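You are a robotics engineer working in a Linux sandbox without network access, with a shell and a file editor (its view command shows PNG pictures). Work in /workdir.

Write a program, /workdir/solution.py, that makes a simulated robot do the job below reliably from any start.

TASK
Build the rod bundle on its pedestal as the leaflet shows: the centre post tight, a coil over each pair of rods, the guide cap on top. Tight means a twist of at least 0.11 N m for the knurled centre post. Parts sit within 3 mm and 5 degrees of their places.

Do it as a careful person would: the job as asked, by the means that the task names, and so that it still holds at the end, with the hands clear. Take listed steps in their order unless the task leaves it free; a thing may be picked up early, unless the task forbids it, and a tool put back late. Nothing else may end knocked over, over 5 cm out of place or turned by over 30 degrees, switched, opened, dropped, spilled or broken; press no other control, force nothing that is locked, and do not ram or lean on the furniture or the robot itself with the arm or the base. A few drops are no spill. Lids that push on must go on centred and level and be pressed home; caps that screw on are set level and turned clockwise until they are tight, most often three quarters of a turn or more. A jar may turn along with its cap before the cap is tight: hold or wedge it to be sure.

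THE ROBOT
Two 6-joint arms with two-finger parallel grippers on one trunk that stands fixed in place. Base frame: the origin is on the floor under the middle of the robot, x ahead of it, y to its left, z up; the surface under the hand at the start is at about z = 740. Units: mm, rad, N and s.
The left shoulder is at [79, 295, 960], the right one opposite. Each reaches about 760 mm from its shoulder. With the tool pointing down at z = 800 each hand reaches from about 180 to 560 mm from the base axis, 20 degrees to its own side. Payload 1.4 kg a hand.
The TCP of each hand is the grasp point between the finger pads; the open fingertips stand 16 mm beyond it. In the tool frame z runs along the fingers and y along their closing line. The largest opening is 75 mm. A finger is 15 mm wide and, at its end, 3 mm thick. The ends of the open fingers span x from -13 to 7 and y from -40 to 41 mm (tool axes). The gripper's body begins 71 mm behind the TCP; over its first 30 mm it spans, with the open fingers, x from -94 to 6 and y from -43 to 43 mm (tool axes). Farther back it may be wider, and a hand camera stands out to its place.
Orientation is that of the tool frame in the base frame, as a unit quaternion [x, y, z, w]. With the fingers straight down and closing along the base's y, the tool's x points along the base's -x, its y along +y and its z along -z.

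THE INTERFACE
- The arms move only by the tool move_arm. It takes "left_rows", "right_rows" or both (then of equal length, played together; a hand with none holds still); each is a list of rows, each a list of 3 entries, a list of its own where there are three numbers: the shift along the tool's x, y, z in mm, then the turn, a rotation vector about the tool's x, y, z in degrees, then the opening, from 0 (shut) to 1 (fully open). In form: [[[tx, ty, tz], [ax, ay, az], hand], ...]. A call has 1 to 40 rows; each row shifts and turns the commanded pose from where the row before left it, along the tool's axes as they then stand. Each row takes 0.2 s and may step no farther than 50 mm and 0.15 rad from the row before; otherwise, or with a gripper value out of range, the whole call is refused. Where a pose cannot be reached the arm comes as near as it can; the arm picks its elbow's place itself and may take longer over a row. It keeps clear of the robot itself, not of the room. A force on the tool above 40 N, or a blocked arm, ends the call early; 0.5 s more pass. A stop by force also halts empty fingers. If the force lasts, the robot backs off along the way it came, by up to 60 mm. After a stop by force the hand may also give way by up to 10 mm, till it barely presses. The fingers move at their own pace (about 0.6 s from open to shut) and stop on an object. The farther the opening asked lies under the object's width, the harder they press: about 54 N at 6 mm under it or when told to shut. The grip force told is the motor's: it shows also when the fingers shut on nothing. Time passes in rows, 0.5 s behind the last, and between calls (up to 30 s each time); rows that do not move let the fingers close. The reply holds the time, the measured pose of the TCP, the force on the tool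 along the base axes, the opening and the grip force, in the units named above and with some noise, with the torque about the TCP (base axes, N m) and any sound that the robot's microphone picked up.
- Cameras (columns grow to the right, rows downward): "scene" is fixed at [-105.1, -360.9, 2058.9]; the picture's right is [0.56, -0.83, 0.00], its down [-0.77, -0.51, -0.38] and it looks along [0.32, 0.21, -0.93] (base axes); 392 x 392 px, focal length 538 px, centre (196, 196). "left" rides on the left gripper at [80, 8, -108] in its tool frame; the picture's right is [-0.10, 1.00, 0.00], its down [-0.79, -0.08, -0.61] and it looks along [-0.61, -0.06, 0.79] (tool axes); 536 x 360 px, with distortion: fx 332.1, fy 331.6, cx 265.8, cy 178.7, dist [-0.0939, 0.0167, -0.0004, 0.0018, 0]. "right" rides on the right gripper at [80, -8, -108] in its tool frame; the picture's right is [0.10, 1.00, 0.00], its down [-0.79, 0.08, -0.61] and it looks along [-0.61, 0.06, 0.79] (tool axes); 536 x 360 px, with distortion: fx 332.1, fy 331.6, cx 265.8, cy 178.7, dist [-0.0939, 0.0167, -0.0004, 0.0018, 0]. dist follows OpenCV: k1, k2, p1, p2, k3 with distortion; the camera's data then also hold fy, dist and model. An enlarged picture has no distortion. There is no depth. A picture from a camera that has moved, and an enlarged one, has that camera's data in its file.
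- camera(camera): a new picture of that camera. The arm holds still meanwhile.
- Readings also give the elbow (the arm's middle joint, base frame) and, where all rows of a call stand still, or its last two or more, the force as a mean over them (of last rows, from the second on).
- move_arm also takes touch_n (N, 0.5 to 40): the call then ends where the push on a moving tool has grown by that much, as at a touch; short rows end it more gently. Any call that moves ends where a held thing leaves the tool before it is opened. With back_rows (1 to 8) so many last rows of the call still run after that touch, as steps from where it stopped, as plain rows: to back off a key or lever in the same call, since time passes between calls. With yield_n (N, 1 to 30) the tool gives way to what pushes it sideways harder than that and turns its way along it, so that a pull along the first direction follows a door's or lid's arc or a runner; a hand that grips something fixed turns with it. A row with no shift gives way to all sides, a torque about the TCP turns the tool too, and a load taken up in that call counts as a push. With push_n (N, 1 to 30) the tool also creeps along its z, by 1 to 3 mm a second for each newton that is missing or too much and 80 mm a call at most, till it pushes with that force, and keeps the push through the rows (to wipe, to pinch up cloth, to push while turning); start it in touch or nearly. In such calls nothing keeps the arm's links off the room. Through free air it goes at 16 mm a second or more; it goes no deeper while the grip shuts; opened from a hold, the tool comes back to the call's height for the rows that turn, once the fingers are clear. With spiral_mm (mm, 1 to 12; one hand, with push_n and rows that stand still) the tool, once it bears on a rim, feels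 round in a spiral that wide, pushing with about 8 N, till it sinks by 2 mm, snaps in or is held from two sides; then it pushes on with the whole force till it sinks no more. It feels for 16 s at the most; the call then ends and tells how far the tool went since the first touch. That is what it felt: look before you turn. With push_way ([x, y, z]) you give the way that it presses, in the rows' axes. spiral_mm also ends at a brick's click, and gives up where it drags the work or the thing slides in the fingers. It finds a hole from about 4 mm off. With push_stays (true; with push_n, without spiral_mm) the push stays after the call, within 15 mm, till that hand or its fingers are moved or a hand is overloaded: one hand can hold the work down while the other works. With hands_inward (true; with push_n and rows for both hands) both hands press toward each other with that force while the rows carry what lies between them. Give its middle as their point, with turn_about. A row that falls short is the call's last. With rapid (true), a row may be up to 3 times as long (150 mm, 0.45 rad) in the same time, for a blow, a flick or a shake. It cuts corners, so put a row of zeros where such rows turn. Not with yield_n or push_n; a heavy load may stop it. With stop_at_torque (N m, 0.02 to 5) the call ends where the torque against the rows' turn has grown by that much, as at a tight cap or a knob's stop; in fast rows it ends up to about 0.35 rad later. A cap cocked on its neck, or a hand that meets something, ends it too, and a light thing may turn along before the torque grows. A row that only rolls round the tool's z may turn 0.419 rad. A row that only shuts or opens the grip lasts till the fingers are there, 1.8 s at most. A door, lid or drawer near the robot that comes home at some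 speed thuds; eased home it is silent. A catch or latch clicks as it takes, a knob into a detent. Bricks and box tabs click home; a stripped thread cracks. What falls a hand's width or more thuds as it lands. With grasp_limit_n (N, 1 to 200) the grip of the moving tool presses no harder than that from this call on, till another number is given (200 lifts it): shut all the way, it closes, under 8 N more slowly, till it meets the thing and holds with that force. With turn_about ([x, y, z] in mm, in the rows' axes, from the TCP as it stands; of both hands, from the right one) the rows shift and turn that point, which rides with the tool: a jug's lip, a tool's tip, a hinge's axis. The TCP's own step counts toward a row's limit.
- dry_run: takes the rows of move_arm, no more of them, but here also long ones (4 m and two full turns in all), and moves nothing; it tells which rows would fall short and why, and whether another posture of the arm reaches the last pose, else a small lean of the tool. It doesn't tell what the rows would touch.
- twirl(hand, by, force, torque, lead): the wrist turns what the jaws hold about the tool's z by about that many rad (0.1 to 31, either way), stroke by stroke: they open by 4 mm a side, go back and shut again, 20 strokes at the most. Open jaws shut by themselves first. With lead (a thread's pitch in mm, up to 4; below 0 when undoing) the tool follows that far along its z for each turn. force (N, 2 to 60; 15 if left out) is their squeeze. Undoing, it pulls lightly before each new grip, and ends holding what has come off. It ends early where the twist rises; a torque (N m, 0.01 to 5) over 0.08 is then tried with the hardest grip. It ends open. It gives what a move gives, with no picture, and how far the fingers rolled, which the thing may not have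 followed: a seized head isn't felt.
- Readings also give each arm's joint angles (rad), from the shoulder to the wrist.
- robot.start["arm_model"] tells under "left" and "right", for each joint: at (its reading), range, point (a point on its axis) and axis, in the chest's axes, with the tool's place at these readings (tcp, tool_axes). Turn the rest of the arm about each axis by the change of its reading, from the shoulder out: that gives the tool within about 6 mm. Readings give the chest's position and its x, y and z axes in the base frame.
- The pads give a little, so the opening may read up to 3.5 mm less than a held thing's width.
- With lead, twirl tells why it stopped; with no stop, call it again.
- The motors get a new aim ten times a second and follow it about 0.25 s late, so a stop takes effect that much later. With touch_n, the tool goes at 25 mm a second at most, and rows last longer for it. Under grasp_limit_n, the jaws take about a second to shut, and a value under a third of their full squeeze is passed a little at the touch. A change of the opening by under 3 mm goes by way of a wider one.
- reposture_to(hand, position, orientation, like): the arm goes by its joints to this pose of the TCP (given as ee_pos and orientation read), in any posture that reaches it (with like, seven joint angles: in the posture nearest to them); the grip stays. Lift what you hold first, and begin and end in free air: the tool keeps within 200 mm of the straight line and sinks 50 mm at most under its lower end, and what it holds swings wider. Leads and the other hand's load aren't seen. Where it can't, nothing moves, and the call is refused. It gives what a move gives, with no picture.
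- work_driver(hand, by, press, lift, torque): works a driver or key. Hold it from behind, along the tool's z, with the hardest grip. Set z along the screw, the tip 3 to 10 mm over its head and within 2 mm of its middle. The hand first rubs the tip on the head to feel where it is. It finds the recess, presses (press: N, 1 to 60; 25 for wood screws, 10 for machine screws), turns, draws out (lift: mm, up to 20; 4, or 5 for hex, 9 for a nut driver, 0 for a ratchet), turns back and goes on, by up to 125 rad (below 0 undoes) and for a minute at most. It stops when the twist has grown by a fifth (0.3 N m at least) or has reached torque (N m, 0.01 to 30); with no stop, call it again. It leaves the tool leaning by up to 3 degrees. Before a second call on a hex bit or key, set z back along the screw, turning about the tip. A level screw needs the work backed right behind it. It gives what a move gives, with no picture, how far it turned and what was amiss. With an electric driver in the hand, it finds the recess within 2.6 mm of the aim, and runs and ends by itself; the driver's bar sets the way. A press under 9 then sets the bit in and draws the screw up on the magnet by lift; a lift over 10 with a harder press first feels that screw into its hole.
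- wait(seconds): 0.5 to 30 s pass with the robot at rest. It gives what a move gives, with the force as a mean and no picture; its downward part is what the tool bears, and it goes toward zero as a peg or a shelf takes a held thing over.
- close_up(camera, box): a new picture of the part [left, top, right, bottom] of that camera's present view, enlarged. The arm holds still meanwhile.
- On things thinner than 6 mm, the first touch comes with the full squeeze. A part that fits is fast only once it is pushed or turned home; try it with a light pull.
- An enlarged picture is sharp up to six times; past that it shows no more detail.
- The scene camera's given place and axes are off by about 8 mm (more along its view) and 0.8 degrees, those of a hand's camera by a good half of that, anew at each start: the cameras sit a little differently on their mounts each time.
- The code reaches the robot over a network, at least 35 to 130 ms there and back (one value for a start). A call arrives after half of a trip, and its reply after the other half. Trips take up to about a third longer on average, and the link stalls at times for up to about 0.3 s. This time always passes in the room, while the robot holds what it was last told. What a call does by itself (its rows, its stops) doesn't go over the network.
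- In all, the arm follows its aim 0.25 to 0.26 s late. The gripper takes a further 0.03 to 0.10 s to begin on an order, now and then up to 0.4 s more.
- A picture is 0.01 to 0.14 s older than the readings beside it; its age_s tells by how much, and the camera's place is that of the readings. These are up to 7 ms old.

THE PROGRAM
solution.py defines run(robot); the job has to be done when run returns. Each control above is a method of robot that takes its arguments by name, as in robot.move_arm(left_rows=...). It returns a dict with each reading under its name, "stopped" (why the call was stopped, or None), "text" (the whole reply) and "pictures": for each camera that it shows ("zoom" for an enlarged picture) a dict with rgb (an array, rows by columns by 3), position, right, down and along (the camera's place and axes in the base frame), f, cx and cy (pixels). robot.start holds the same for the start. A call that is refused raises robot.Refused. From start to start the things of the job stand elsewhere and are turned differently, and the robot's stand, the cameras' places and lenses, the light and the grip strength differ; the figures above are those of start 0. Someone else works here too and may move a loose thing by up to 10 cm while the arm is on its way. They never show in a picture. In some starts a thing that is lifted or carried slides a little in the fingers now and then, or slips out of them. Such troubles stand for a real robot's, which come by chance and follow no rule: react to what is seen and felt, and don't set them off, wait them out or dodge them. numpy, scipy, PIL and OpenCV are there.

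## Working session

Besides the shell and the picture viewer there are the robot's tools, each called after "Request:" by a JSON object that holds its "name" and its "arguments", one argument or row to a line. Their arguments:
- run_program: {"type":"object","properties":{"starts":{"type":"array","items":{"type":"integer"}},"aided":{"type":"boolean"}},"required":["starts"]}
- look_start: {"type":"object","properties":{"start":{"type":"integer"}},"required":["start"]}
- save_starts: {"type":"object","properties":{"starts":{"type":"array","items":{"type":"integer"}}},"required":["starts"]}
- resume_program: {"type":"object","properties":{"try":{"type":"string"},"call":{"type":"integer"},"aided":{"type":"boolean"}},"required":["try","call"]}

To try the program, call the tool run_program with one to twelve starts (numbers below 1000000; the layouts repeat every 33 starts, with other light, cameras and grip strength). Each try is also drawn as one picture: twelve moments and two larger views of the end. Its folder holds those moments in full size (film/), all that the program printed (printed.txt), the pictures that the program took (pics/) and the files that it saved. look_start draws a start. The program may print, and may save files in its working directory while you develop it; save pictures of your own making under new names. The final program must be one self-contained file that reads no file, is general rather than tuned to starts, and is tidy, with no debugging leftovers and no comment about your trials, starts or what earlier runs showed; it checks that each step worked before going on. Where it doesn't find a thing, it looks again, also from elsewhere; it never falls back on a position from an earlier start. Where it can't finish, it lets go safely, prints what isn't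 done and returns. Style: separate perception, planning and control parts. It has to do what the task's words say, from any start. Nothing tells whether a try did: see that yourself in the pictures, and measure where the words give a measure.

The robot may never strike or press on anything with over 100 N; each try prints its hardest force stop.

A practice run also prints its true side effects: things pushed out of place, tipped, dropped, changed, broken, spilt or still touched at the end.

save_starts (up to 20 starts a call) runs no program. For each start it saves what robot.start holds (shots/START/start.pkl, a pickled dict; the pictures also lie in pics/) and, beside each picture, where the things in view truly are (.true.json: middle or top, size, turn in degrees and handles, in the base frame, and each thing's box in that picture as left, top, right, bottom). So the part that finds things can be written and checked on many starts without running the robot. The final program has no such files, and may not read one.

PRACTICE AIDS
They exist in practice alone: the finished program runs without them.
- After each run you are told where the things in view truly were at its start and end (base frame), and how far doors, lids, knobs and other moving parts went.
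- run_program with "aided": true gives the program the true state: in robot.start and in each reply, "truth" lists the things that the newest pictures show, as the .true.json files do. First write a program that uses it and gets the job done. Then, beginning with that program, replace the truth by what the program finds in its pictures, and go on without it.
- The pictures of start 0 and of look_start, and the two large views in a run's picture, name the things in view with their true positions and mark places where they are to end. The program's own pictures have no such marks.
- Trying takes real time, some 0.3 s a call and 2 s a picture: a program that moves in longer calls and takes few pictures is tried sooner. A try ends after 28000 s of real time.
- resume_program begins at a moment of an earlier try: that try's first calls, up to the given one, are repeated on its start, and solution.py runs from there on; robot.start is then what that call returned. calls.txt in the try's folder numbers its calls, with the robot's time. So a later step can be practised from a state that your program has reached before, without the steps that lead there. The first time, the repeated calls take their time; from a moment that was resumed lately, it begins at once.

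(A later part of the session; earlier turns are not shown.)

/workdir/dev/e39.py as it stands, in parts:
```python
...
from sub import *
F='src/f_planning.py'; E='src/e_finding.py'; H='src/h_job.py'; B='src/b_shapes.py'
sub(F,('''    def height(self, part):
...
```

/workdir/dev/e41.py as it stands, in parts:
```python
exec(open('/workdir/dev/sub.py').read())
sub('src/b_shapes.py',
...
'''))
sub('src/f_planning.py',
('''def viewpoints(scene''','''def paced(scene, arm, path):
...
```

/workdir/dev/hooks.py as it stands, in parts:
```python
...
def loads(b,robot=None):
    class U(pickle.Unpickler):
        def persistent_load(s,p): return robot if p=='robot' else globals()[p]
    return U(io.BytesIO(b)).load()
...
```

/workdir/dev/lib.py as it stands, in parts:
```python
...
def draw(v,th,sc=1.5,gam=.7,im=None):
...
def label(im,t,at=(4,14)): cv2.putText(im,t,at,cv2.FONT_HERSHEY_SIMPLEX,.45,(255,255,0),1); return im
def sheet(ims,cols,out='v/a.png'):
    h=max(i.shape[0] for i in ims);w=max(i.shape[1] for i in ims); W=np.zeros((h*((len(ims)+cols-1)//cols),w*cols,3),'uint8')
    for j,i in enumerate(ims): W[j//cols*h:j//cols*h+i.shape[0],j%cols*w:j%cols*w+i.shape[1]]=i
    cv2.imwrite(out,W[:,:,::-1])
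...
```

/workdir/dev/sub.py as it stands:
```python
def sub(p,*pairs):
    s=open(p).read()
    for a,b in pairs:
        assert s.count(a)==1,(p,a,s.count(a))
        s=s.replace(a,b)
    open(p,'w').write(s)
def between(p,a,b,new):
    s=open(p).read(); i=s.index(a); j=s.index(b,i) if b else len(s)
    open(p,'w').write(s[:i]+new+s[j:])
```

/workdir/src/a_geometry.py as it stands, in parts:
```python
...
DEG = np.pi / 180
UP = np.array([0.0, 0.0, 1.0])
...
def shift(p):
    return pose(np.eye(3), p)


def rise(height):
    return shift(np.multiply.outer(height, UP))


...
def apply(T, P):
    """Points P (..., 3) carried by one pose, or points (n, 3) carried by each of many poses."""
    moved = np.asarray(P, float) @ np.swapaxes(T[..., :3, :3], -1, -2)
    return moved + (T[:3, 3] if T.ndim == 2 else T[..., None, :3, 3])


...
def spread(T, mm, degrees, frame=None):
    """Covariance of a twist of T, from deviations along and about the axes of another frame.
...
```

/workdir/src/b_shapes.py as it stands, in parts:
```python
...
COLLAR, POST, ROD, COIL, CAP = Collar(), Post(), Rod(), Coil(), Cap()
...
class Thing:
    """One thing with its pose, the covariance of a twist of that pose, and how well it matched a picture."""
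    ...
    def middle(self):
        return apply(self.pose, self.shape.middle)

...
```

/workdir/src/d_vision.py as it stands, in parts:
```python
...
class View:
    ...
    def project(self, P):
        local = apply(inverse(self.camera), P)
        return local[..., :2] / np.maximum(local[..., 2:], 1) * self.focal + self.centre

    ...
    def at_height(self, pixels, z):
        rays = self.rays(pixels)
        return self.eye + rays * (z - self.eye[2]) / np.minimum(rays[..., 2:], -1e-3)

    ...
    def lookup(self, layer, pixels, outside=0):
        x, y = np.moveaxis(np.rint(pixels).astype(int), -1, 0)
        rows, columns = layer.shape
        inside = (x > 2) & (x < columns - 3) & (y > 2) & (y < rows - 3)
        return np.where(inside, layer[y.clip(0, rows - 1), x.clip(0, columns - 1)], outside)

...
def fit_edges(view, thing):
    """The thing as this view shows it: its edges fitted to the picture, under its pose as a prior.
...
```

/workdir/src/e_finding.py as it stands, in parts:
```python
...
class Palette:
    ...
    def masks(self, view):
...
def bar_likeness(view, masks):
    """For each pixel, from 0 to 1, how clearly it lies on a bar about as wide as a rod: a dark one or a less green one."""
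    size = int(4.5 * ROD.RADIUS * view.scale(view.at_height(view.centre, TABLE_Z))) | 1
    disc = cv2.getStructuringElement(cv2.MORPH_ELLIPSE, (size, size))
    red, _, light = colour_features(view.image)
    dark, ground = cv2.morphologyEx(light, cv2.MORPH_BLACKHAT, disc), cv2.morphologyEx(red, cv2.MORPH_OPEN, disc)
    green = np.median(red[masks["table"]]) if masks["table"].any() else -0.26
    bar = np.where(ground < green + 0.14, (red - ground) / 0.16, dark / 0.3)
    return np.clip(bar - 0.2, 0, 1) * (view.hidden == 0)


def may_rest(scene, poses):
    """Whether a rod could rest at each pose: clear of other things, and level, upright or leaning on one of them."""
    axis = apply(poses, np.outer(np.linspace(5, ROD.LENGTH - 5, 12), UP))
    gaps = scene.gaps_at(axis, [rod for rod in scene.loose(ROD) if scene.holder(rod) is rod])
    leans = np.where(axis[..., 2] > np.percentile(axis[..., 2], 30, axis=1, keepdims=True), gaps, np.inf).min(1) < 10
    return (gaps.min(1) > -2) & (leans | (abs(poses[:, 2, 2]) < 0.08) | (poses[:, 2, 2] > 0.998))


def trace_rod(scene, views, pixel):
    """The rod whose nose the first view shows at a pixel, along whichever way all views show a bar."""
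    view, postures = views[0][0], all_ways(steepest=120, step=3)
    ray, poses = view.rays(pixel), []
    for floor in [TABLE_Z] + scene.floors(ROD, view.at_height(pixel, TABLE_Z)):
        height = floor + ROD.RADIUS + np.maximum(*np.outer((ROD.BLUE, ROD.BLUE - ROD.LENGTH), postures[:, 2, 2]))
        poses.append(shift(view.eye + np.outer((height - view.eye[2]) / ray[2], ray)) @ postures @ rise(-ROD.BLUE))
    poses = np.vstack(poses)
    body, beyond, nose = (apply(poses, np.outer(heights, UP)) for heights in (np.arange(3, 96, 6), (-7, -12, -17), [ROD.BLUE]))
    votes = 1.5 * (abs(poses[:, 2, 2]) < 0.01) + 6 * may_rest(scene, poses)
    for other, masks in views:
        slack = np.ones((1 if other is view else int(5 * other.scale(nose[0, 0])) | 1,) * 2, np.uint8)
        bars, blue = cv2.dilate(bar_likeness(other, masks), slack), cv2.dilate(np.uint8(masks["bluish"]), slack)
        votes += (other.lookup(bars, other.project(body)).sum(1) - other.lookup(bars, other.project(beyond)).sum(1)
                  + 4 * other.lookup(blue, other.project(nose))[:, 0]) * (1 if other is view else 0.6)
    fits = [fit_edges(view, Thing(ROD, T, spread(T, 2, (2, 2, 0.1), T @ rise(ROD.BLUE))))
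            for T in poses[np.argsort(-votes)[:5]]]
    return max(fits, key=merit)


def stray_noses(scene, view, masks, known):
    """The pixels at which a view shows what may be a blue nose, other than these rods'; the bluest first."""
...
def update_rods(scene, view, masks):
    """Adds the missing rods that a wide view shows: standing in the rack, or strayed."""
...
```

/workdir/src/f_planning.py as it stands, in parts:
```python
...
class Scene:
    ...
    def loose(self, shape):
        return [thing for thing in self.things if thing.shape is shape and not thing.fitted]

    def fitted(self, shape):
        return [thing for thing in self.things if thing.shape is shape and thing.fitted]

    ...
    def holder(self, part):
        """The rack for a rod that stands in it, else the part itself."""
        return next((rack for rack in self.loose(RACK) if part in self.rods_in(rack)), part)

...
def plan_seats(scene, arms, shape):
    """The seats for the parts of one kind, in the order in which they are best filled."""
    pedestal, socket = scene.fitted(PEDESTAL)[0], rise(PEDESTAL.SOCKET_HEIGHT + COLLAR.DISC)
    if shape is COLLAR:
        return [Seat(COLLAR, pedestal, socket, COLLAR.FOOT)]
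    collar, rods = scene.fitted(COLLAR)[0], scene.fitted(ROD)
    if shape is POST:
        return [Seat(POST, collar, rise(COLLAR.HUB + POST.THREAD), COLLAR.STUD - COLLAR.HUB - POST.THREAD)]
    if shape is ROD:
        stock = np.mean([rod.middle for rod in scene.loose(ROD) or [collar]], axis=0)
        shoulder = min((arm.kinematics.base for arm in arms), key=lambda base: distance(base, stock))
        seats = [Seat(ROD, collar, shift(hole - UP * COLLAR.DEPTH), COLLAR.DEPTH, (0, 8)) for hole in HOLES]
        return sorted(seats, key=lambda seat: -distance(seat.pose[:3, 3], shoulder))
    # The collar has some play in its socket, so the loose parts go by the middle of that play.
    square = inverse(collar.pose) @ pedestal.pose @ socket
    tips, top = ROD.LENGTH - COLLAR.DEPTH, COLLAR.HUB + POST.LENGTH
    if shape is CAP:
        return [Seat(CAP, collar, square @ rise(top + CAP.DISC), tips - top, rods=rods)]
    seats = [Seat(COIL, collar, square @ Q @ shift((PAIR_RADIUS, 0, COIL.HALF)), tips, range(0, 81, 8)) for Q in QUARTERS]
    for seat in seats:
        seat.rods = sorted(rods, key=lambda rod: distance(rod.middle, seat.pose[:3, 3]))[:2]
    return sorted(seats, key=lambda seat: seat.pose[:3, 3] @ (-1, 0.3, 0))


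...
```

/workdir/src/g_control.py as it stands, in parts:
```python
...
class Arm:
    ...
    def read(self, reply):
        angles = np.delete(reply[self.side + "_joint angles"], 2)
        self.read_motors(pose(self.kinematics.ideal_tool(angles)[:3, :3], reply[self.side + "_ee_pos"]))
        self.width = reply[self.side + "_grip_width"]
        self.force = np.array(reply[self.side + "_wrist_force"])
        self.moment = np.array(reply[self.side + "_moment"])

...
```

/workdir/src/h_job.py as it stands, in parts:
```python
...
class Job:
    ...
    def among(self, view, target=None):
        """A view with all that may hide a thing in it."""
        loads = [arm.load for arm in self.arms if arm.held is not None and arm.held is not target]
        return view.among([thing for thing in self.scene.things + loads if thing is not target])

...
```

```bash
cd /workdir; cat > dev/q10.py <<'E'
exec(open('/workdir/dev/lib.py').read())
def note(*a): pass
run='031_start71'
N=loads(open(f'runs/{run}/notes.pkl','rb').read())
jobs=sorted(int(f.split('_')[-1][:-4]) for f in glob.glob(f'runs/{run}/job_*.pkl')); print(jobs)
ims=[]
for tag,n,v,*_ in N:
    if tag!='search' or n<254 or n>520: continue
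    j=max([k for k in jobs if k<n] or [jobs[0]])
    _,job=loads(open(f'runs/{run}/job_{j}.pkl','rb').read()); sc=job.scene; sc.gone=[]
    sc.things=[t for t in sc.things if t.fitted or t.shape is not ROD]
    before=list(sc.things); t=time.time()
    update_rods(sc,v,job.arms[0].palette.masks(v))
    new=[t for t in sc.things if t not in before]
    print(n,[(t.middle.round().tolist(),round(t.tilt/DEG),round(t.score,2),t.found) for t in new if sc.holder(t) is t],round(time.time()-t,1))
E
python dev/q10.py
```

```text
[150, 172, 213, 251, 286, 348, 377, 449]
254 [] 0.2
256 [([488.0, -42.0, 745.0], 92, 0.91, 59)] 0.1
264 [([486.0, -42.0, 744.0], 87, 0.74, 51)] 0.3
266 [([488.0, -45.0, 742.0], 89, 0.77, 77)] 0.1
268 [([487.0, -45.0, 743.0], 87, 0.88, 82)] 0.2
289 [] 0.3
292 [] 0.2
295 [([482.0, -18.0, 772.0], 64, 0.84, 56)] 0.1
303 [([487.0, -43.0, 741.0], 88, 0.81, 62)] 0.2
305 [([487.0, -42.0, 743.0], 87, 0.88, 66)] 0.4
307 [([487.0, -44.0, 744.0], 88, 0.93, 66)] 0.2
320 [([595.0, -57.0, 745.0], 94, 0.87, 83), ([488.0, -44.0, 741.0], 89, 0.86, 70)] 0.2
322 [([595.0, -58.0, 745.0], 94, 0.85, 81), ([488.0, -44.0, 743.0], 87, 0.86, 70)] 0.2
325 [] 0.3
351 [([592.0, -56.0, 750.0], 94, 0.9, 86), ([488.0, -43.0, 744.0], 88, 0.81, 84)] 0.3
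354 [([593.0, -61.0, 747.0], 89, 0.87, 77)] 0.1
356 [([600.0, -57.0, 741.0], 88, 0.73, 67)] 0.1
380 [([592.0, -55.0, 749.0], 94, 0.89, 67), ([487.0, -45.0, 742.0], 89, 0.8, 74)] 0.3
383 [([595.0, -58.0, 744.0], 91, 0.89, 55)] 0.1
385 [] 0.1
405 [([361.0, 339.0, 741.0], 83, 0.9, 64)] 0.1
407 [([361.0, 340.0, 738.0], 87, 0.91, 91)] 0.1
409 [([361.0, 337.0, 748.0], 90, 0.79, 71)] 0.1
411 [([363.0, 338.0, 740.0], 89, 0.78, 85)] 0.1
413 [([362.0, 338.0, 746.0], 87, 0.91, 78)] 0.1
415 [] 0.1
417 [([463.0, -17.0, 765.0], 70, 0.83, 64)] 0.2
420 [] 0.0
422 [] 0.0
451 [([433.0, -37.0, 774.0], 86, 0.66, 49)] 0.1
454 [([488.0, -45.0, 744.0], 90, 0.71, 56)] 0.2
456 [] 0.0
459 [([488.0, -42.0, 742.0], 89, 0.82, 77)] 0.1
467 [] 0.1
469 [([482.0, -19.0, 776.0], 118, 0.74, 56)] 0.1
471 [([487.0, -45.0, 741.0], 89, 0.88, 68)] 0.1
474 [([455.0, -53.0, 804.0], 116, 0.67, 68)] 0.2
476 [] 0.2
478 [] 0.1
481 [([488.0, -43.0, 742.0], 89, 0.82, 79)] 0.3
484 [] 0.1
486 [] 0.0
489 [] 0.0
491 [([486.0, -25.0, 757.0], 73, 0.81, 70)] 0.1
494 [] 0.0
496 [] 0.0
499 [] 0.0
502 [] 0.1
504 [] 0.0
507 [] 0.1
509 [] 0.0
512 [] 0.0
514 [] 0.1
517 [] 0.0
519 [] 0.2
```

Request:
{"name": "run_program", "arguments": {
  "starts": [42],
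  "aided": true
}}

```text
start 42: the program ran to its end; ended at 1039 s after 586 calls; force stops 0; side effects: rods coil was dropped, not set down; rods post was dropped, not set down; rods coil was dropped, not set down; picture: runs/032_start42/film.png
truly, at the start (base frame, mm): rod collar middle [328.0, -245.0, 772.0], turned 65.0 degrees; blue-tipped rod middle [486.0, 262.0, 810.0], turned -90.0 degrees; blue-tipped rod middle [486.0, 224.0, 810.0], turned -90.0 degrees; blue-tipped rod middle [486.0, 186.0, 810.0], turned -90.0 degrees; blue-tipped rod middle [486.0, 148.0, 810.0], turned -90.0 degrees; blue-tipped rod middle [530.0, 262.0, 810.0], turned -90.0 degrees; blue-tipped rod middle [530.0, 224.0, 810.0], turned -90.0 degrees; blue-tipped rod middle [530.0, 186.0, 810.0], turned -90.0 degrees; blue-tipped rod middle [530.0, 148.0, 810.0], turned -90.0 degrees; tied copper coil middle [386.0, 370.0, 757.0], turned -161.0 degrees; tied copper coil middle [311.0, 57.0, 757.0], turned 147.0 degrees; tied copper coil middle [655.0, 336.0, 757.0], turned 65.0 degrees; tied copper coil middle [515.0, 334.0, 750.0], turned -84.0 degrees; guide cap middle [538.0, -347.0, 765.0], turned 159.0 degrees; knurled centre post middle [462.0, -159.0, 780.0], turned 156.0 degrees; rod board middle [480.0, 205.0, 753.0], turned -90.0 degrees
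truly, at the end (base frame, mm): rod collar middle [480.0, -10.0, 805.0], turned 0.0 degrees; blue-tipped rod middle [508.0, 0.0, 846.0], turned -102.0 degrees; blue-tipped rod middle [470.0, -38.0, 846.0], turned -92.0 degrees; blue-tipped rod middle [508.0, -20.0, 846.0], turned -79.0 degrees; blue-tipped rod middle [490.0, -38.0, 846.0], turned -91.0 degrees; blue-tipped rod middle [452.0, 0.0, 846.0], turned -102.0 degrees; blue-tipped rod middle [470.0, 19.0, 846.0], turned -12.0 degrees; blue-tipped rod middle [452.0, -19.0, 846.0], turned -57.0 degrees; blue-tipped rod middle [490.0, 19.0, 846.0], turned -55.0 degrees; tied copper coil middle [507.0, -9.0, 823.0], turned -178.0 degrees; tied copper coil middle [478.0, 20.0, 823.0], turned -90.0 degrees; tied copper coil middle [480.0, -37.0, 823.0], turned 92.0 degrees; tied copper coil middle [453.0, -10.0, 823.0], turned 180.0 degrees; guide cap middle [480.0, -9.0, 907.0], turned 180.0 degrees; knurled centre post middle [480.0, -10.0, 858.0], turned 169.0 degrees; rod board middle [480.0, 205.0, 753.0], turned -90.0 degrees
 ] tilt 0.1 sc 1.00/22 [-0.6  0.3  0.   0.   0.1 -1.9] 2.14 True 0.95
[580 1022s] confirm: coil [477.2 -41.9 823. ] tilt 0.2 sc 0.84/58 [-0.5  0.4 -0.   0.2 -0.   2.3] 0.67 True 0.99
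[580 1022s] confirm: coil [477.1  14.3 823. ] tilt 0.0 sc 0.00/0 [0. 0. 0. 0. 0. 0.] 5.00 True 1.00
[580 1022s] confirm: coil [449.8 -14.9 822.9] tilt 0.6 sc 0.91/39 [-1.2  1.  -0.1 -0.1  0.6 -1. ] 0.77 True 0.93
[580 1022s] confirm: cap [477.2 -13.2 906.7] tilt 0.3 sc 0.94/162 [ 0.3  0.8 -0.3  0.3 -0.2 -0.3] 0.30 True 0.54
[581 1028s] arrived: 12 12 [ 3.9 -3.7  2.6]
[582 1031s] arrived: 14 14 [ 0.3  1.8 -2.3]
[583 1031s] see: pedestal [477.3 -14.  755.9] tilt 0.3 sc 1.00/85 [ 0.4 -0.  -0.1  0.3 -0.  -0.1]
[583 1031s] see: collar [477.  -14.8 804.3] tilt 0.2 sc 0.93/104 [ 0.1 -0.7 -1.1 -0.5  0.1  0. ]
[583 1031s] confirm: coil [504.6 -13.  822.7] tilt 0.2 sc 1.00/31 [-0.8  1.1 -0.3  0.2  0.1  0.6] 1.10 True 0.97
[583 1031s] confirm: coil [477.2 -41.9 823. ] tilt 0.2 sc 0.00/0 [-0.5  0.4 -0.   0.2 -0.   2.3] 0.70 True 1.00
[583 1031s] confirm: coil [475.4  15.4 822.9] tilt 0.2 sc 0.80/55 [ 1.1  1.6 -0.1  0.1 -0.2  0. ] 0.58 True 0.99
[583 1031s] confirm: coil [449.7 -14.7 822.7] tilt 0.5 sc 0.64/29 [-1.2  0.8 -0.3 -0.1  0.5 -0.9] 0.59 True 0.69
[583 1031s] confirm: cap [477.4 -13.3 906.8] tilt 0.3 sc 0.95/138 [ 0.5  0.8 -0.2  0.1 -0.3 -0.4] 0.23 True 0.62
[584 1035s] arrived: 5 5 [0.6 1.8 1. ]
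[585 1035s] see: pedestal [475.6 -13.4 754.7] tilt 0.2 sc 0.93/114 [-1.3  0.6 -1.3  0.1  0.1 -0. ]
[585 1035s] see: collar [476.5 -14.5 805. ] tilt 0.1 sc 0.96/103 [-0.4 -0.5 -0.4 -0.3  0.2 -0. ]
[585 1035s] confirm: coil [504.5 -13.  822.9] tilt 0.4 sc 0.74/39 [-0.8  1.1 -0.1  0.3  0.1  1.5] 0.69 True 0.66
[585 1035s] confirm: coil [477.2 -41.9 823. ] tilt 0.2 sc 0.00/0 [-0.5  0.4 -0.   0.2 -0.   2.3] 0.70 True 1.00
[585 1035s] confirm: coil [475.5  15.5 823.1] tilt 0.2 sc 0.88/51 [ 1.1  1.6  0.1  0.1 -0.1 -0. ] 0.51 True 0.98
[585 1035s] confirm: coil [449.7 -14.7 822.9] tilt 0.6 sc 1.00/20 [-1.1  0.8 -0.1 -0.4  0.5 -0.8] 0.61 True 1.00
[585 1035s] confirm: cap [477.4 -13.3 906.9] tilt 0.2 sc 0.83/40 [ 0.5  0.7 -0.1  0.1 -0.2 -0.4] 0.30 True 0.48
[585 1035s] final: coil [-0.8  1.1 -0. ] 1.55
[585 1035s] final: coil [-0.5  0.4 -0. ] 2.30
[585 1035s] final: coil [1.1 1.6 0. ] -0.04
[585 1035s] final: coil [-1.2  0.8 -0. ] -0.88
[585 1035s] final: cap [ 0.5  0.7 -0. ] -0.38
[586 1039s] arrived: 18 18 [ 0.7 -1.1  3.3]
BUILT
real 1430 sim 1039.3 calls 586 {'move_arm': 1111, 'close_up': 128}
```

```bash
cd /workdir; grep -v " see: \| tip: \| held: \|confirm\|arrived" runs/032_start42/printed.txt | cut -c1-150 | grep -v "turn:\|peck:\|foot:\|sink:\|more:\|miss:" | head -190
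```

```text
[12 16s] fingers: 1.00 [-6.7 -1.4  7.5]
[24 33s] fingers: 1.00 [-3.2 -5.3  5.6]
[38 56s] calibrated: right 13 pedestal [479.8 -18.7 756. ] tilt 0.0 sc 1.00/0
[53 78s] calibrated: left 20 pedestal [476.9 -14.  756. ] tilt 0.0 sc 0.99/0
checkpoint 53
[53 78s] stock: pedestal [476.9 -14.  756. ] tilt 0.0 sc 0.99/0
[53 78s] stock: leaflet [729.2 -29.3 873.4] tilt 0.0 sc 0.00/0
[53 78s] stock: collar [ 324.4 -249.1  774.1] tilt 0.7 sc 0.98/203
[53 78s] stock: post [ 472.1 -166.2  767.7] tilt 68.0 sc 0.66/78
[53 78s] stock: cap [ 532.7 -351.   764.2] tilt 0.5 sc 0.87/230
[53 78s] stock: coil [382.9 363.7 760.6] tilt 3.4 sc 1.00/60
[53 78s] stock: coil [510.1 328.8 753. ] tilt 94.8 sc 1.00/76
[53 78s] stock: coil [308.9  48.4 762.3] tilt 1.2 sc 0.99/75
[53 78s] stock: coil [647.3 330.6 760.5] tilt 1.1 sc 0.99/75
[53 78s] stock: rack [505.  200.5 756.2] tilt 0.2 sc 1.00/84
[56 86s] inspect: collar [ 324.7 -248.5  771.7] tilt 0.5 sc 0.90/262
[56 86s] grasp: right cost 2.8 w 24/48 pitch 20 h 13 collar [ 324.7 -248.5  771.7] tilt 0.5 sc 0.90/203
[58 90s] above: collar [ 325.2 -249.   771.4] tilt 0.4 sc 0.98/259 [ 0.7 -0.3 -0.3  0.2  0.3  0. ]
[64 96s] closed: 1.69 23.00 [-1.9 -0.6  0.2 -0.1  0.1 -0.3]
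[66 98s] place: collar [476.9 -14.  806. ] 0 0.95
checkpoint 78
[80 120s] inspect: post [ 477.  -161.4  768.6] tilt 68.9 sc 0.49/54
[80 120s] inspect: post [ 460.6 -165.7  775.4] tilt 0.4 sc 0.96/104
[80 120s] grasp: right cost 2.6 w 22/46 pitch 20 h 17 post [ 460.6 -165.7  775.4] tilt 0.4 sc 0.96/78
[82 123s] above: post [ 461.3 -164.   777.1] tilt 0.3 sc 0.98/108 [ 0.6  1.4  1.7 -0.5  0.3 -0. ]
[87 129s] closed: 0.71 21.00 [ 1.2 -0.3  0.3  0.  -0.1 -0.1]
[89 131s] place: post [476.6 -14.2 831. ] 0 1.52
[92 136s] DROPPED: 0.60 post [481.1 -72.4 921.8] tilt 0.4 sc 0.00/0
Setback: dropped on purpose
[95 140s] search: 
[97 144s] inspect: post [483.5 -46.7 766. ] tilt 60.2 sc 0.00/0
[97 144s] inspect: post [483.5 -46.7 766. ] tilt 60.2 sc 0.00/0
[99 147s] inspect1: post [483.5 -46.7 766. ] tilt 60.2 sc 0.00/0
[99 147s] inspect2: post [483.5 -46.7 766. ] tilt 60.2 sc 0.00/0
Setback: the post isn't where it was
[101 152s] search: 
[103 156s] inspect: post [480.3 -72.9 802.6] tilt 0.2 sc 0.94/94
[103 156s] grasp: right cost 5.5 w 22/46 pitch 30 h 17 post [480.3 -72.9 802.6] tilt 0.2 sc 0.94/54
[105 160s] above: post [479.9 -72.3 802.1] tilt 0.2 sc 0.88/97 [-0.2  0.7 -0.5  0.1 -0.3 -0. ]
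[111 167s] closed: 3.86 20.70 [ 0.5  2.9  0.8 -0.6  0.2  0.2]
[113 169s] place: post [476.6 -14.2 831. ] 0 2.29
[120 179s] stroke: right 21
   [177] move_arm {'rapid': True, 'stop_at_torque': 0.08} STOP: stopped in row 5 (right hand): the torque grew by the amount asked; the commanded pose
[189 323s] tighten: [ 0. 11. 16. 16. 23. 20. 34.]
checkpoint 195
[198 342s] rack: rack [503.6 200.4 755.9] tilt 0.0 sc 1.00/84
[198 342s] grasp: left cost 8.2 w 7/31 pitch 30 h 82 rod [481.4 181.6 808.9] tilt 0.0 sc 0.00/0
[200 351s] above: rod [483.8 182.9 807.8] tilt 1.2 sc 0.80/47 [ 2.1  0.1 -1.1 -1.2  0.2  0. ]
[206 357s] closed: 1.40 6.40 [ 0.9 -1.   0.4  0.1  0.  -0.4]
[208 360s] place: rod [505.1 -24.3 786. ] 8 5.72
checkpoint 219
[219 375s] grasp: left cost 6.8 w 7/31 pitch 30 h 82 rod [481.1 143.6 809. ] tilt 0.0 sc 0.00/0
[221 383s] above: rod [481.6 145.  808.8] tilt 0.2 sc 0.87/67 [ 0.5  1.2 -0.2 -0.2  0.   0. ]
[225 388s] closed: 0.91 6.80 [ 0.7 -0.5 -0.1 -0.   0.5 -0. ]
[227 390s] place: rod [486.1 -42.5 785.8] 8 4.59
checkpoint 238
[238 408s] grasp: left cost 9.0 w 7/31 pitch 40 h 64 rod [482.1 257.6 808.9] tilt 0.0 sc 0.00/0
[240 417s] above: rod [483.5 259.2 807.9] tilt 1.1 sc 0.85/57 [ 1.7  0.5 -1.  -1.1 -0.2  0. ]
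[246 424s] closed: 1.22 6.70 [ 1.1 -0.5  0.6  0.  -0.  -0.2]
[248 426s] place: rod [505.6  -4.8 786.1] 8 5.94
checkpoint 257
[257 441s] grasp: left cost 8.2 w 7/31 pitch 30 h 82 rod [481.7 219.6 808.9] tilt 0.0 sc 0.00/0
[260 450s] above: rod [481.6 221.  808.7] tilt 0.7 sc 0.81/60 [ 0.6  1.  -0.2 -0.3 -0.7  0. ]
[264 454s] closed: 1.15 6.50 [ 0.9 -0.8 -0.2  0.   0.5  0.1]
[266 456s] place: rod [466.6 -42.1 785.7] 8 6.25
checkpoint 281
[281 477s] grasp: left cost 4.9 w 7/31 pitch 20 h 100 rod [525.1 143.2 809. ] tilt 0.0 sc 0.00/0
[283 485s] above: rod [528.1 144.4 808.7] tilt 0.5 sc 0.79/49 [ 2.6  0.9 -0.3 -0.3  0.4 -0. ]
[288 490s] closed: 1.98 7.00 [ 0.  -1.5  1.2 -0.   0.1  0. ]
[290 492s] place: rod [487.4  14.2 786.2] 8 3.35
checkpoint 301
[301 506s] grasp: left cost 4.5 w 7/31 pitch 20 h 100 rod [525.4 181.2 809. ] tilt 0.0 sc 0.00/0
[303 510s] above: rod [528.4 182.  808.8] tilt 0.3 sc 0.83/52 [ 3.1  0.5 -0.1 -0.2 -0.1  0. ]
[309 516s] closed: 0.77 6.70 [-0.2  0.1  0.3  0.1 -0.1 -0.2]
[311 518s] place: rod [448.4 -23.1 785.7] 8 2.90
checkpoint 322
[322 531s] grasp: left cost 5.6 w 7/31 pitch 20 h 100 rod [525.7 219.2 808.9] tilt 0.0 sc 0.00/0
[324 535s] above: rod [528.2 220.1 808.7] tilt 0.3 sc 0.86/54 [ 2.6  0.6 -0.2 -0.3 -0.1  0. ]
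[329 540s] closed: 0.82 6.70 [-0.6 -0.2 -0.8  0.   0.1  0. ]
[331 543s] place: rod [467.9  14.7 786.1] 8 4.08
checkpoint 344
[344 560s] grasp: left cost 6.3 w 7/31 pitch 20 h 100 rod [526.1 257.2 808.9] tilt 0.0 sc 0.00/0
[346 565s] above: rod [525.5 256.9 808.7] tilt 0.6 sc 0.84/63 [ 0.  -0.6 -0.2 -0.2 -0.6  0. ]
[352 571s] closed: 2.08 6.60 [ 0.2 -1.4 -0.4 -0.   0.1  0.5]
[354 574s] place: rod [448.9  -3.5 785.9] 8 4.71
checkpoint 363
[366 596s] inspect: coil [310.1  54.  757.1] tilt 0.8 sc 0.99/75
[366 596s] grasp: right cost 11.2 w 20/44 pitch 40 h 7 coil [310.1  54.  757.1] tilt 0.8 sc 0.99/75
[368 602s] above: coil [308.3  53.7 755.8] tilt 0.7 sc 1.00/53 [ 1.4  1.2 -1.4  0.4 -0.5 -0.2]
[374 608s] closed: 1.50 19.00 [-1.   1.3  0.4 -0.4  0.1 -0.2]
[376 610s] place: coil [505.3 -14.2 823. ] 64 9.36
[379 615s] DROPPED: 0.50 coil [424.9  50.  974. ] tilt 5.5 sc 0.00/0
Setback: dropped on purpose
[383 624s] search: 
[385 628s] inspect: coil [381.9 365.9 755.6] tilt 1.9 sc 1.00/76
[385 628s] grasp: left cost 12.0 w 39/63 pitch 40 h 7 coil [381.9 365.9 755.6] tilt 1.9 sc 1.00/60
[387 634s] above: coil [381.8 365.6 754.7] tilt 0.9 sc 0.97/74 [-0.2 -0.3 -0.9 -1.6 -0.3 -0.3]
[391 639s] closed: 1.79 38.70 [-1.4 -1.2 -0.5 -0.   0.1  0.1]
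[393 641s] place: coil [505.3 -14.2 823. ] 72 9.68
checkpoint 402
[404 669s] inspect: coil [649.5 331.4 755.5] tilt 0.6 sc 1.00/76
[404 669s] grasp: left cost 10.8 w 20/44 pitch 40 h 7 coil [649.5 331.4 755.5] tilt 0.6 sc 1.00/75
[406 672s] above: coil [650.8 332.7 755. ] tilt 0.4 sc 0.98/58 [ 1.7 -0.7 -0.5  0.7 -0.1 -0.3]
[410 677s] closed: 0.82 18.90 [ 0.3  0.8 -0.1 -0.  -0.2 -0. ]
[412 680s] place: coil [476.8 -42.4 823. ] 56 9.20
[423 703s] push: right 2.08 [0. 1. 0.] 1.12 [-0.   0.5 -0.8] [-0.4  0.8  0.5]
[430 712s] pushed: [-1.1  0.7 -0.5] [-1.5  0.1  0.6]
checkpoint 434
[437 728s] inspect: coil [510.2 329.4 748.6] tilt 91.0 sc 0.93/69
[437 728s] grasp: left cost 18.5 w 39/63 pitch 80 h 1 coil [510.2 329.4 748.6] tilt 91.0 sc 0.93/76
[439 737s] above: coil [510.2 330.1 745.6] tilt 90.2 sc 0.93/71 [ 3.   0.3  0.7 -0.6 -0.7 -0.4]
[443 742s] closed: 1.94 38.30 [-0.9 -0.   0.1 -0.5  0.2 -0.3]
[445 744s] place: coil [477.1  14.3 823. ] 32 13.63
[448 754s] DROPPED: 0.90 coil [500.6  37.6 969.2] tilt 14.0 sc 0.00/0
Setback: dropped on purpose
[451 758s] search: 
[453 770s] inspect: coil [426.5 159.9 757.7] tilt 89.5 sc 0.95/70
[453 770s] grasp: left cost 22.3 w 39/55 pitch -90 h 7 coil [426.5 159.9 757.7] tilt 89.5 sc 0.95/76
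[455 783s] above: coil [425.1 159.2 757.2] tilt 89.9 sc 0.88/67 [ 0.6  1.2  1.  -0.2  0.4  0.7]
[460 789s] closed: 1.21 38.80 [-0.3  0.9  1.7 -0.1  0.1 -0.1]
[462 792s] place: coil [477.1  14.3 823. ] 64 20.15
checkpoint 471
[473 831s] inspect: coil [570.1  73.7 750.1] tilt 90.9 sc 0.97/74
[473 831s] grasp: left cost 104.5 w 39/63 pitch 120 h -1 coil [570.1  73.7 750.1] tilt 90.9 sc 0.97/75
[475 840s] above: coil [570.3  73.3 748.3] tilt 90.0 sc 0.95/71 [ 1.8 -0.5  0.2 -0.8 -1.  -0.1]
[481 847s] closed: 6.35 38.10 [-2.8  0.1 -0.9  0.1 -0.5  0.1]
[489 872s] inspect: coil [292.4 109.1 750. ] tilt 88.7 sc 0.99/75
[489 872s] grasp: left cost 12.8 w 39/63 pitch 60 h 2 coil [292.4 109.1 750. ] tilt 88.7 sc 0.99/0
[491 879s] above: coil [291.1 107.7 749.5] tilt 88.6 sc 0.84/62 [ 0.5 -0.4  1.9 -0.  -0.1  0.6]
[495 884s] closed: 1.59 38.50 [ 0.9 -1.5  1.7  0.1  0.4 -0.1]
[497 886s] place: coil [448.6 -13.9 823. ] 32 9.29
checkpoint 525
[528 947s] inspect: cap [ 533.6 -351.1  765.1] tilt 0.7 sc 0.90/230
[528 947s] grasp: right cost 3.6 w 24/48 pitch 20 h 16 cap [ 533.6 -351.1  765.1] tilt 0.7 sc 0.90/230
[530 950s] above: cap [ 533.5 -352.9  764. ] tilt 0.4 sc 0.85/197 [ 0.5 -1.7 -1.1  0.2  0.3 -0.1]
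[534 955s] closed: 1.39 22.90 [-0.5 -0.4  0.4 -0.1 -0.3  0. ]
[536 957s] place: cap [476.9 -14.  898. ] 0 2.17
   [537] move_arm {} STOP: stopped in row 7 (right hand): the held thing left the tool; the commanded pose is now the measured one | right joints allo
Setback: stopped in row 7 (right hand): the held thing left the tool; the commanded pose is now the measured one
[541 966s] search: 
[543 972s] inspect: cap [ 581.2 -314.5  763. ] tilt 9.2 sc 0.96/236
[543 972s] grasp: right cost 3.8 w 24/48 pitch 30 h 16 cap [ 581.2 -314.5  763. ] tilt 9.2 sc 0.96/205
[545 974s] above: cap [ 581.3 -314.1  763. ] tilt 9.3 sc 0.87/208 [-0.   0.4  0.  -0.3 -0.   0.2]
[551 980s] closed: 2.94 22.80 [ 1.   1.3  0.5 -0.2  0.3  0.1]
[553 982s] place: cap [476.9 -14.  898. ] 0 2.31
[561 995s] centred: [-0.  -2.5  1.4] [ 2.6  2.3 -0.4]
[566 1002s] push: right 1.73 [0.4 0.9 0. ] 2.63 [ 0.2  0.5 -0.8] [-0.7 -0.6 -0.5]
[574 1012s] pushed: [-1.1 -0.7 -0.2] [-4.6 -2.3 -0.6]
checkpoint 578
[585 1035s] final: coil [-0.8  1.1 -0. ] 1.55
[585 1035s] final: coil [-0.5  0.4 -0. ] 2.30
[585 1035s] final: coil [1.1 1.6 0. ] -0.04
[585 1035s] final: coil [-1.2  0.8 -0. ] -0.88
[585 1035s] final: cap [ 0.5  0.7 -0. ] -0.38
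BUILT
real 1430 sim 1039.3 calls 586 {'move_arm': 1111, 'close_up': 128}
```

```bash
cd /workdir; grep arrived runs/032_start42/printed.txt | python -c "
import sys,re,numpy as np
A=np.array([[float(x) for x in re.findall(r'-?\d+\.?\d*',l)] for l in sys.stdin])
print(len(A),A[:,2].sum(),A[:,3].sum()); d=np.linalg.norm(A[:,4:7],axis=1); print(np.percentile(d,(50,90,97,100))); np.set_printoptions(suppress=True); print(A[np.argsort(-d)[:8]])"
```

```text
110 1382.0 1471.0
[3.3279115  6.30972841 7.53385172 9.13016977]
[[  67.   105.    16.    16.     0.     4.4    8. ]
 [ 114.   174.     9.    10.     3.6    2.5    7.5]
 [ 194.   332.    10.    13.     1.4   -2.6   -8.1]
 [ 312.   524.    16.    16.     2.     1.     7.2]
 [ 209.   366.    18.    20.     4.6   -1.7    5.7]
 [ 421.   698.     5.     5.    -2.2    4.4    5.1]
 [ 565.  1002.     5.     8.     2.     1.1    6.4]
 [ 522.   934.    12.    16.     2.2   -2.3    5.9]]
```

View /workdir/runs/032_start42/film.png

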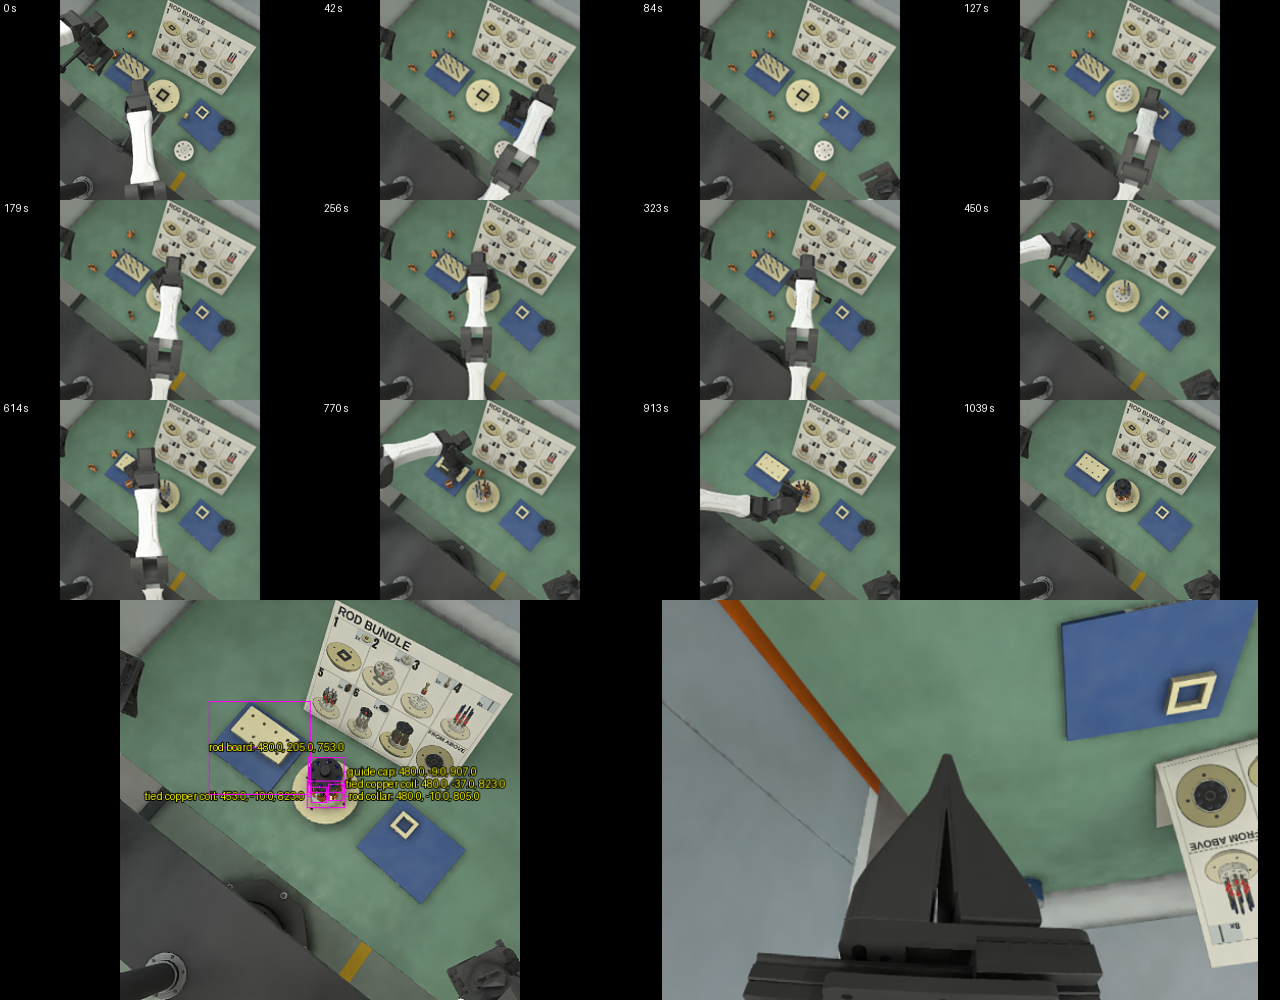

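```bash
cd /workdir; grep -h "place: coil" runs/0[23]*/printed.txt | awk '{print $(NF-1)}' | sort -n | uniq -c; cat > dev/q11.py <<'E'
exec(open('/workdir/dev/lib.py').read())
def note(*a): pass
run='031_start71'
N=loads(open(f'runs/{run}/notes.pkl','rb').read())
ims=[]
for tag,n,v,*_ in N:
    if tag!='search' or n>230: continue
    _,job=loads(open(f'runs/{run}/job_{172 if n<213 else 213}.pkl','rb').read()); sc=job.scene; sc.gone=[]
    m=job.arms[0].palette.masks(v)
    px=stray_noses(sc,v,m,sc.loose(ROD)+sc.fitted(ROD))
    fits=[trace_rod(sc,[(v,m)],p) for p in px]
    print(n,np.array(px).round().tolist(),[(t.middle.round().tolist(),round(t.tilt/DEG),round(t.score,2),t.found) for t in fits],v.project(np.array([507,-22,849.])))
    im=draw(v,fits[0] if fits else None,1.); im[m['blue']]=(255,0,255); ims.append(label(im,str(n)))
sheet(ims,3)
E
python dev/q11.py
```

```text
      1 24
      3 32
      1 48
      9 56
      7 64
      4 72
189 [[409.0, 156.0]] [([499.0, -38.0, 826.0], 38, 0.51, 28)] [413.   157.56]
191 [[317.0, 263.0]] [([437.0, -143.0, 790.0], 45, 0.72, 34)] [385.25 187.31]
193 [] [] [370.67 205.18]
217 [] [] [367.01 255.44]
220 [] [] [270.83 286.42]
222 [[204.0, 140.0]] [([507.0, -27.0, 803.0], 3, 0.73, 69)] [202.03 145.41]
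```

View /workdir/v/a.png

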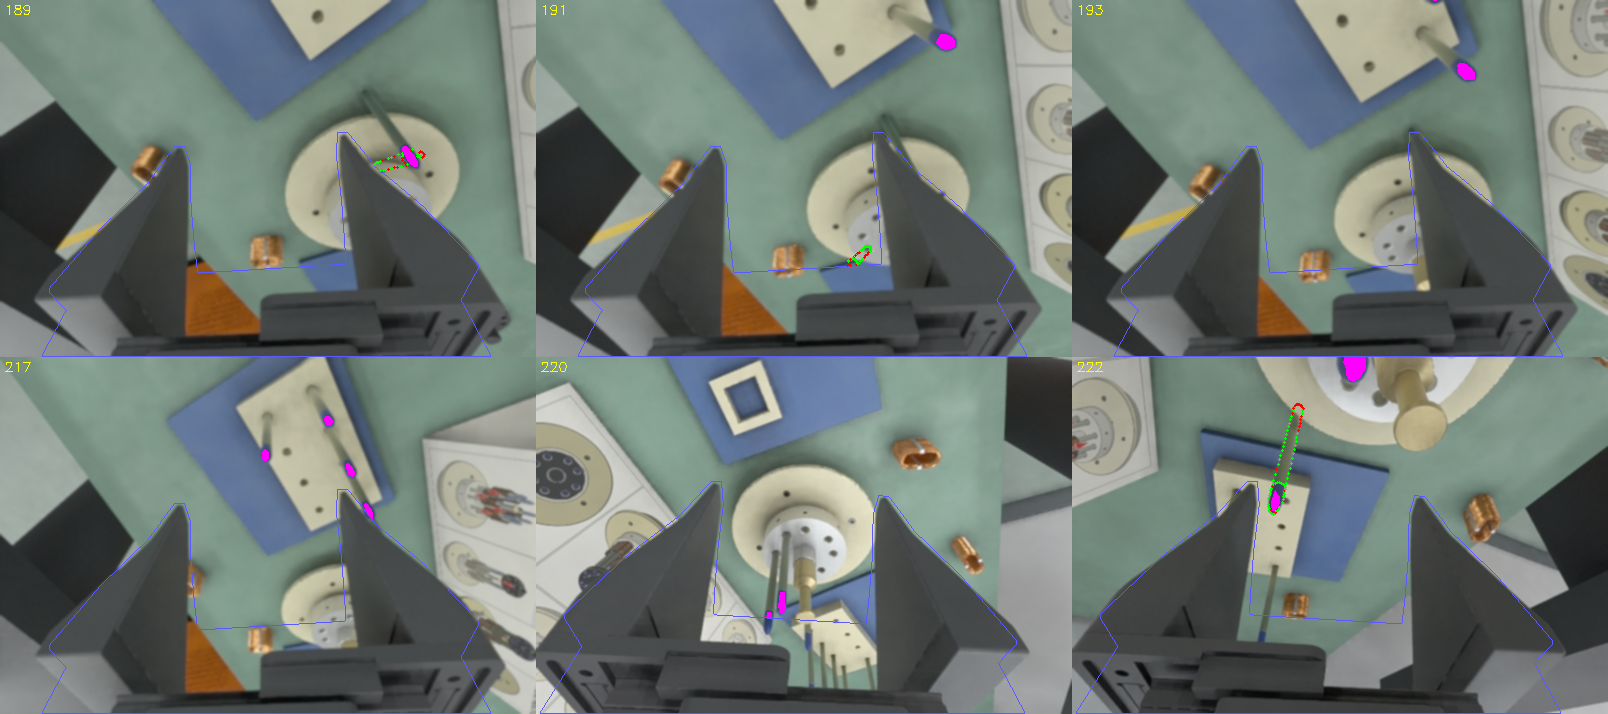

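```bash
cd /workdir; cat > dev/q12.py <<'E'
exec(open('/workdir/dev/lib.py').read())
def note(*a): pass
run='031_start71'
N=loads(open(f'runs/{run}/notes.pkl','rb').read())
v=[v for tag,n,v,*_ in N if n==189 and tag=='search'][0]
_,job=loads(open(f'runs/{run}/job_172.pkl','rb').read()); scene=job.scene; m=job.arms[0].palette.masks(v)
bars=bar_likeness(v,m)
T=shift((507,-22,740.)); T=shift(v.at_height((409,156),849)-UP*109)
f=fit_edges(v,Thing(ROD,T,spread(T,2,(2,2,.1),T@rise(109.))));print(f.middle,f.score,f.found,may_rest(scene,T[None]),v.lookup(bars,v.project(apply(T,np.outer(np.arange(3,96,6),UP)))))
f2=fit_edges(v.among(scene.things),Thing(ROD,T,spread(T,2,(2,2,.1),T@rise(109.))));print(f2.middle,f2.score,f2.found)
sheet([draw(v,f,1.5),cv2.resize(np.uint8(np.dstack([bars*255]*3)),None,fx=1.5,fy=1.5)],2)
E
python dev/q12.py
```

```text
[505.67 -21.49 799.94] 0.875 77 [ True] [0. 0. 0. 0. 0. 0. 0. 0. 0. 0. 0. 0. 0. 0. 0. 0.]
[505.67 -21.49 799.94] 0.875 77
```

View /workdir/v/a.png

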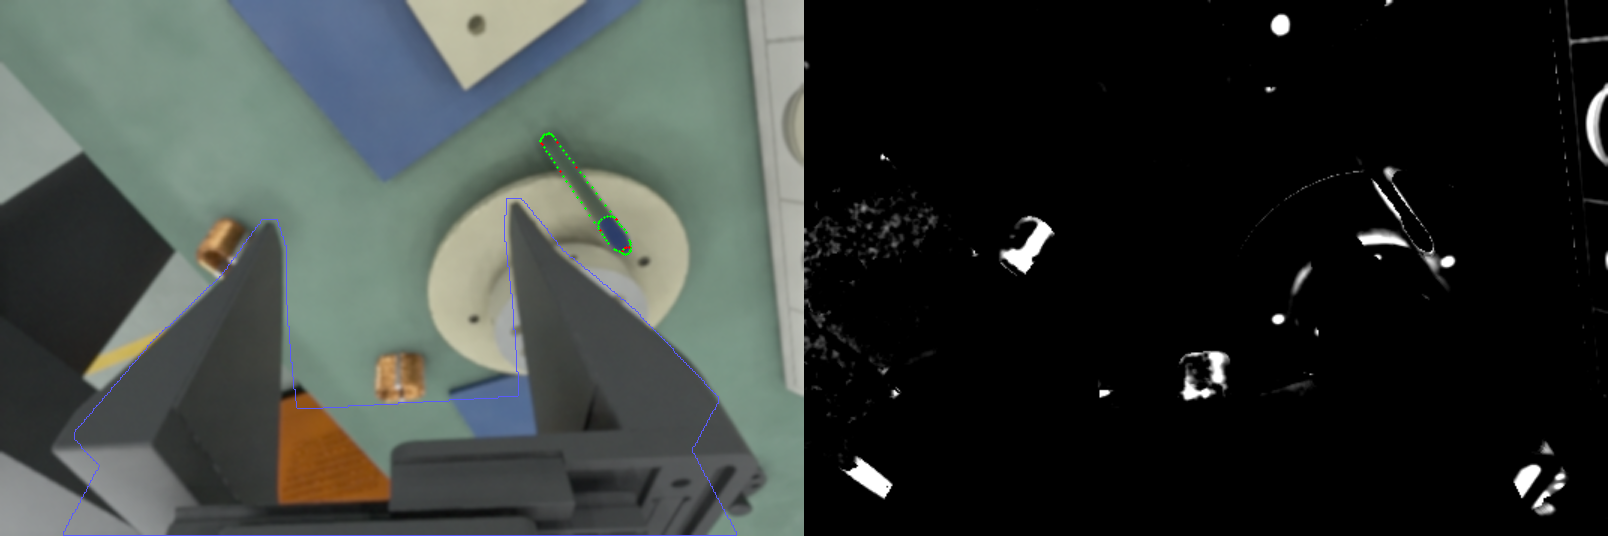

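```bash
cd /workdir; python dev/q5.py > /tmp/q5_before.txt; python dev/q10.py > /tmp/q10_before.txt; cat > dev/e42.py <<'E'
exec(open('/workdir/dev/sub.py').read())
sub('src/e_finding.py',
('''    dark, ground = cv2.morphologyEx(light, cv2.MORPH_BLACKHAT, disc), cv2.morphologyEx(red, cv2.MORPH_OPEN, disc)
    green = np.median(red[masks["table"]]) if masks["table"].any() else -0.26
    bar = np.where(ground < green + 0.14, (red - ground) / 0.16, dark / 0.3)
''','''    least, most = (cv2.morphologyEx(red, kind, disc) for kind in (cv2.MORPH_OPEN, cv2.MORPH_CLOSE))
    green = np.median(red[masks["table"]]) if masks["table"].any() else -0.26
    dark = (least > green + 0.14) | (most > green + 0.25)
    bar = np.maximum((least < green + 0.14) * (red - least) / 0.16,
                     dark * cv2.morphologyEx(light, cv2.MORPH_BLACKHAT, disc) / 0.3)
'''),
('''            for T in poses[np.argsort(-votes)[:5]]]
''','''            for T in poses[np.r_[np.argsort(-votes)[:5], np.argmax(votes * (poses[:, 2, 2] > 0.9999))]]]
'''))
sub('src/f_planning.py',('range(0, 81, 8)) for Q','range(0, 73, 8)) for Q'))
E
python dev/e42.py; python dev/q11.py; python dev/q5.py > /tmp/q5_after.txt; python dev/q10.py > /tmp/q10_after.txt; for q in q5 q10; do diff <(sed 's/ [0-9.]*$//' /tmp/${q}_before.txt) <(sed 's/ [0-9.]*$//' /tmp/${q}_after.txt); done
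```

```text
189 [[409.0, 156.0]] [([505.0, -19.0, 803.0], 2, 0.88, 77)] [413.   157.56]
191 [[317.0, 263.0]] [([437.0, -143.0, 790.0], 45, 0.72, 34)] [385.25 187.31]
193 [] [] [370.67 205.18]
217 [] [] [367.01 255.44]
220 [] [] [270.83 286.42]
222 [[204.0, 140.0]] [([507.0, -27.0, 803.0], 3, 0.73, 69)] [202.03 145.41]
38,39c38,39
< 474 [([455.0, -53.0, 804.0], 116, 0.67, 68)]
< 476 []
---
> 474 []
> 476 [([476.0, -86.0, 803.0], 3, 0.65, 54)]
```

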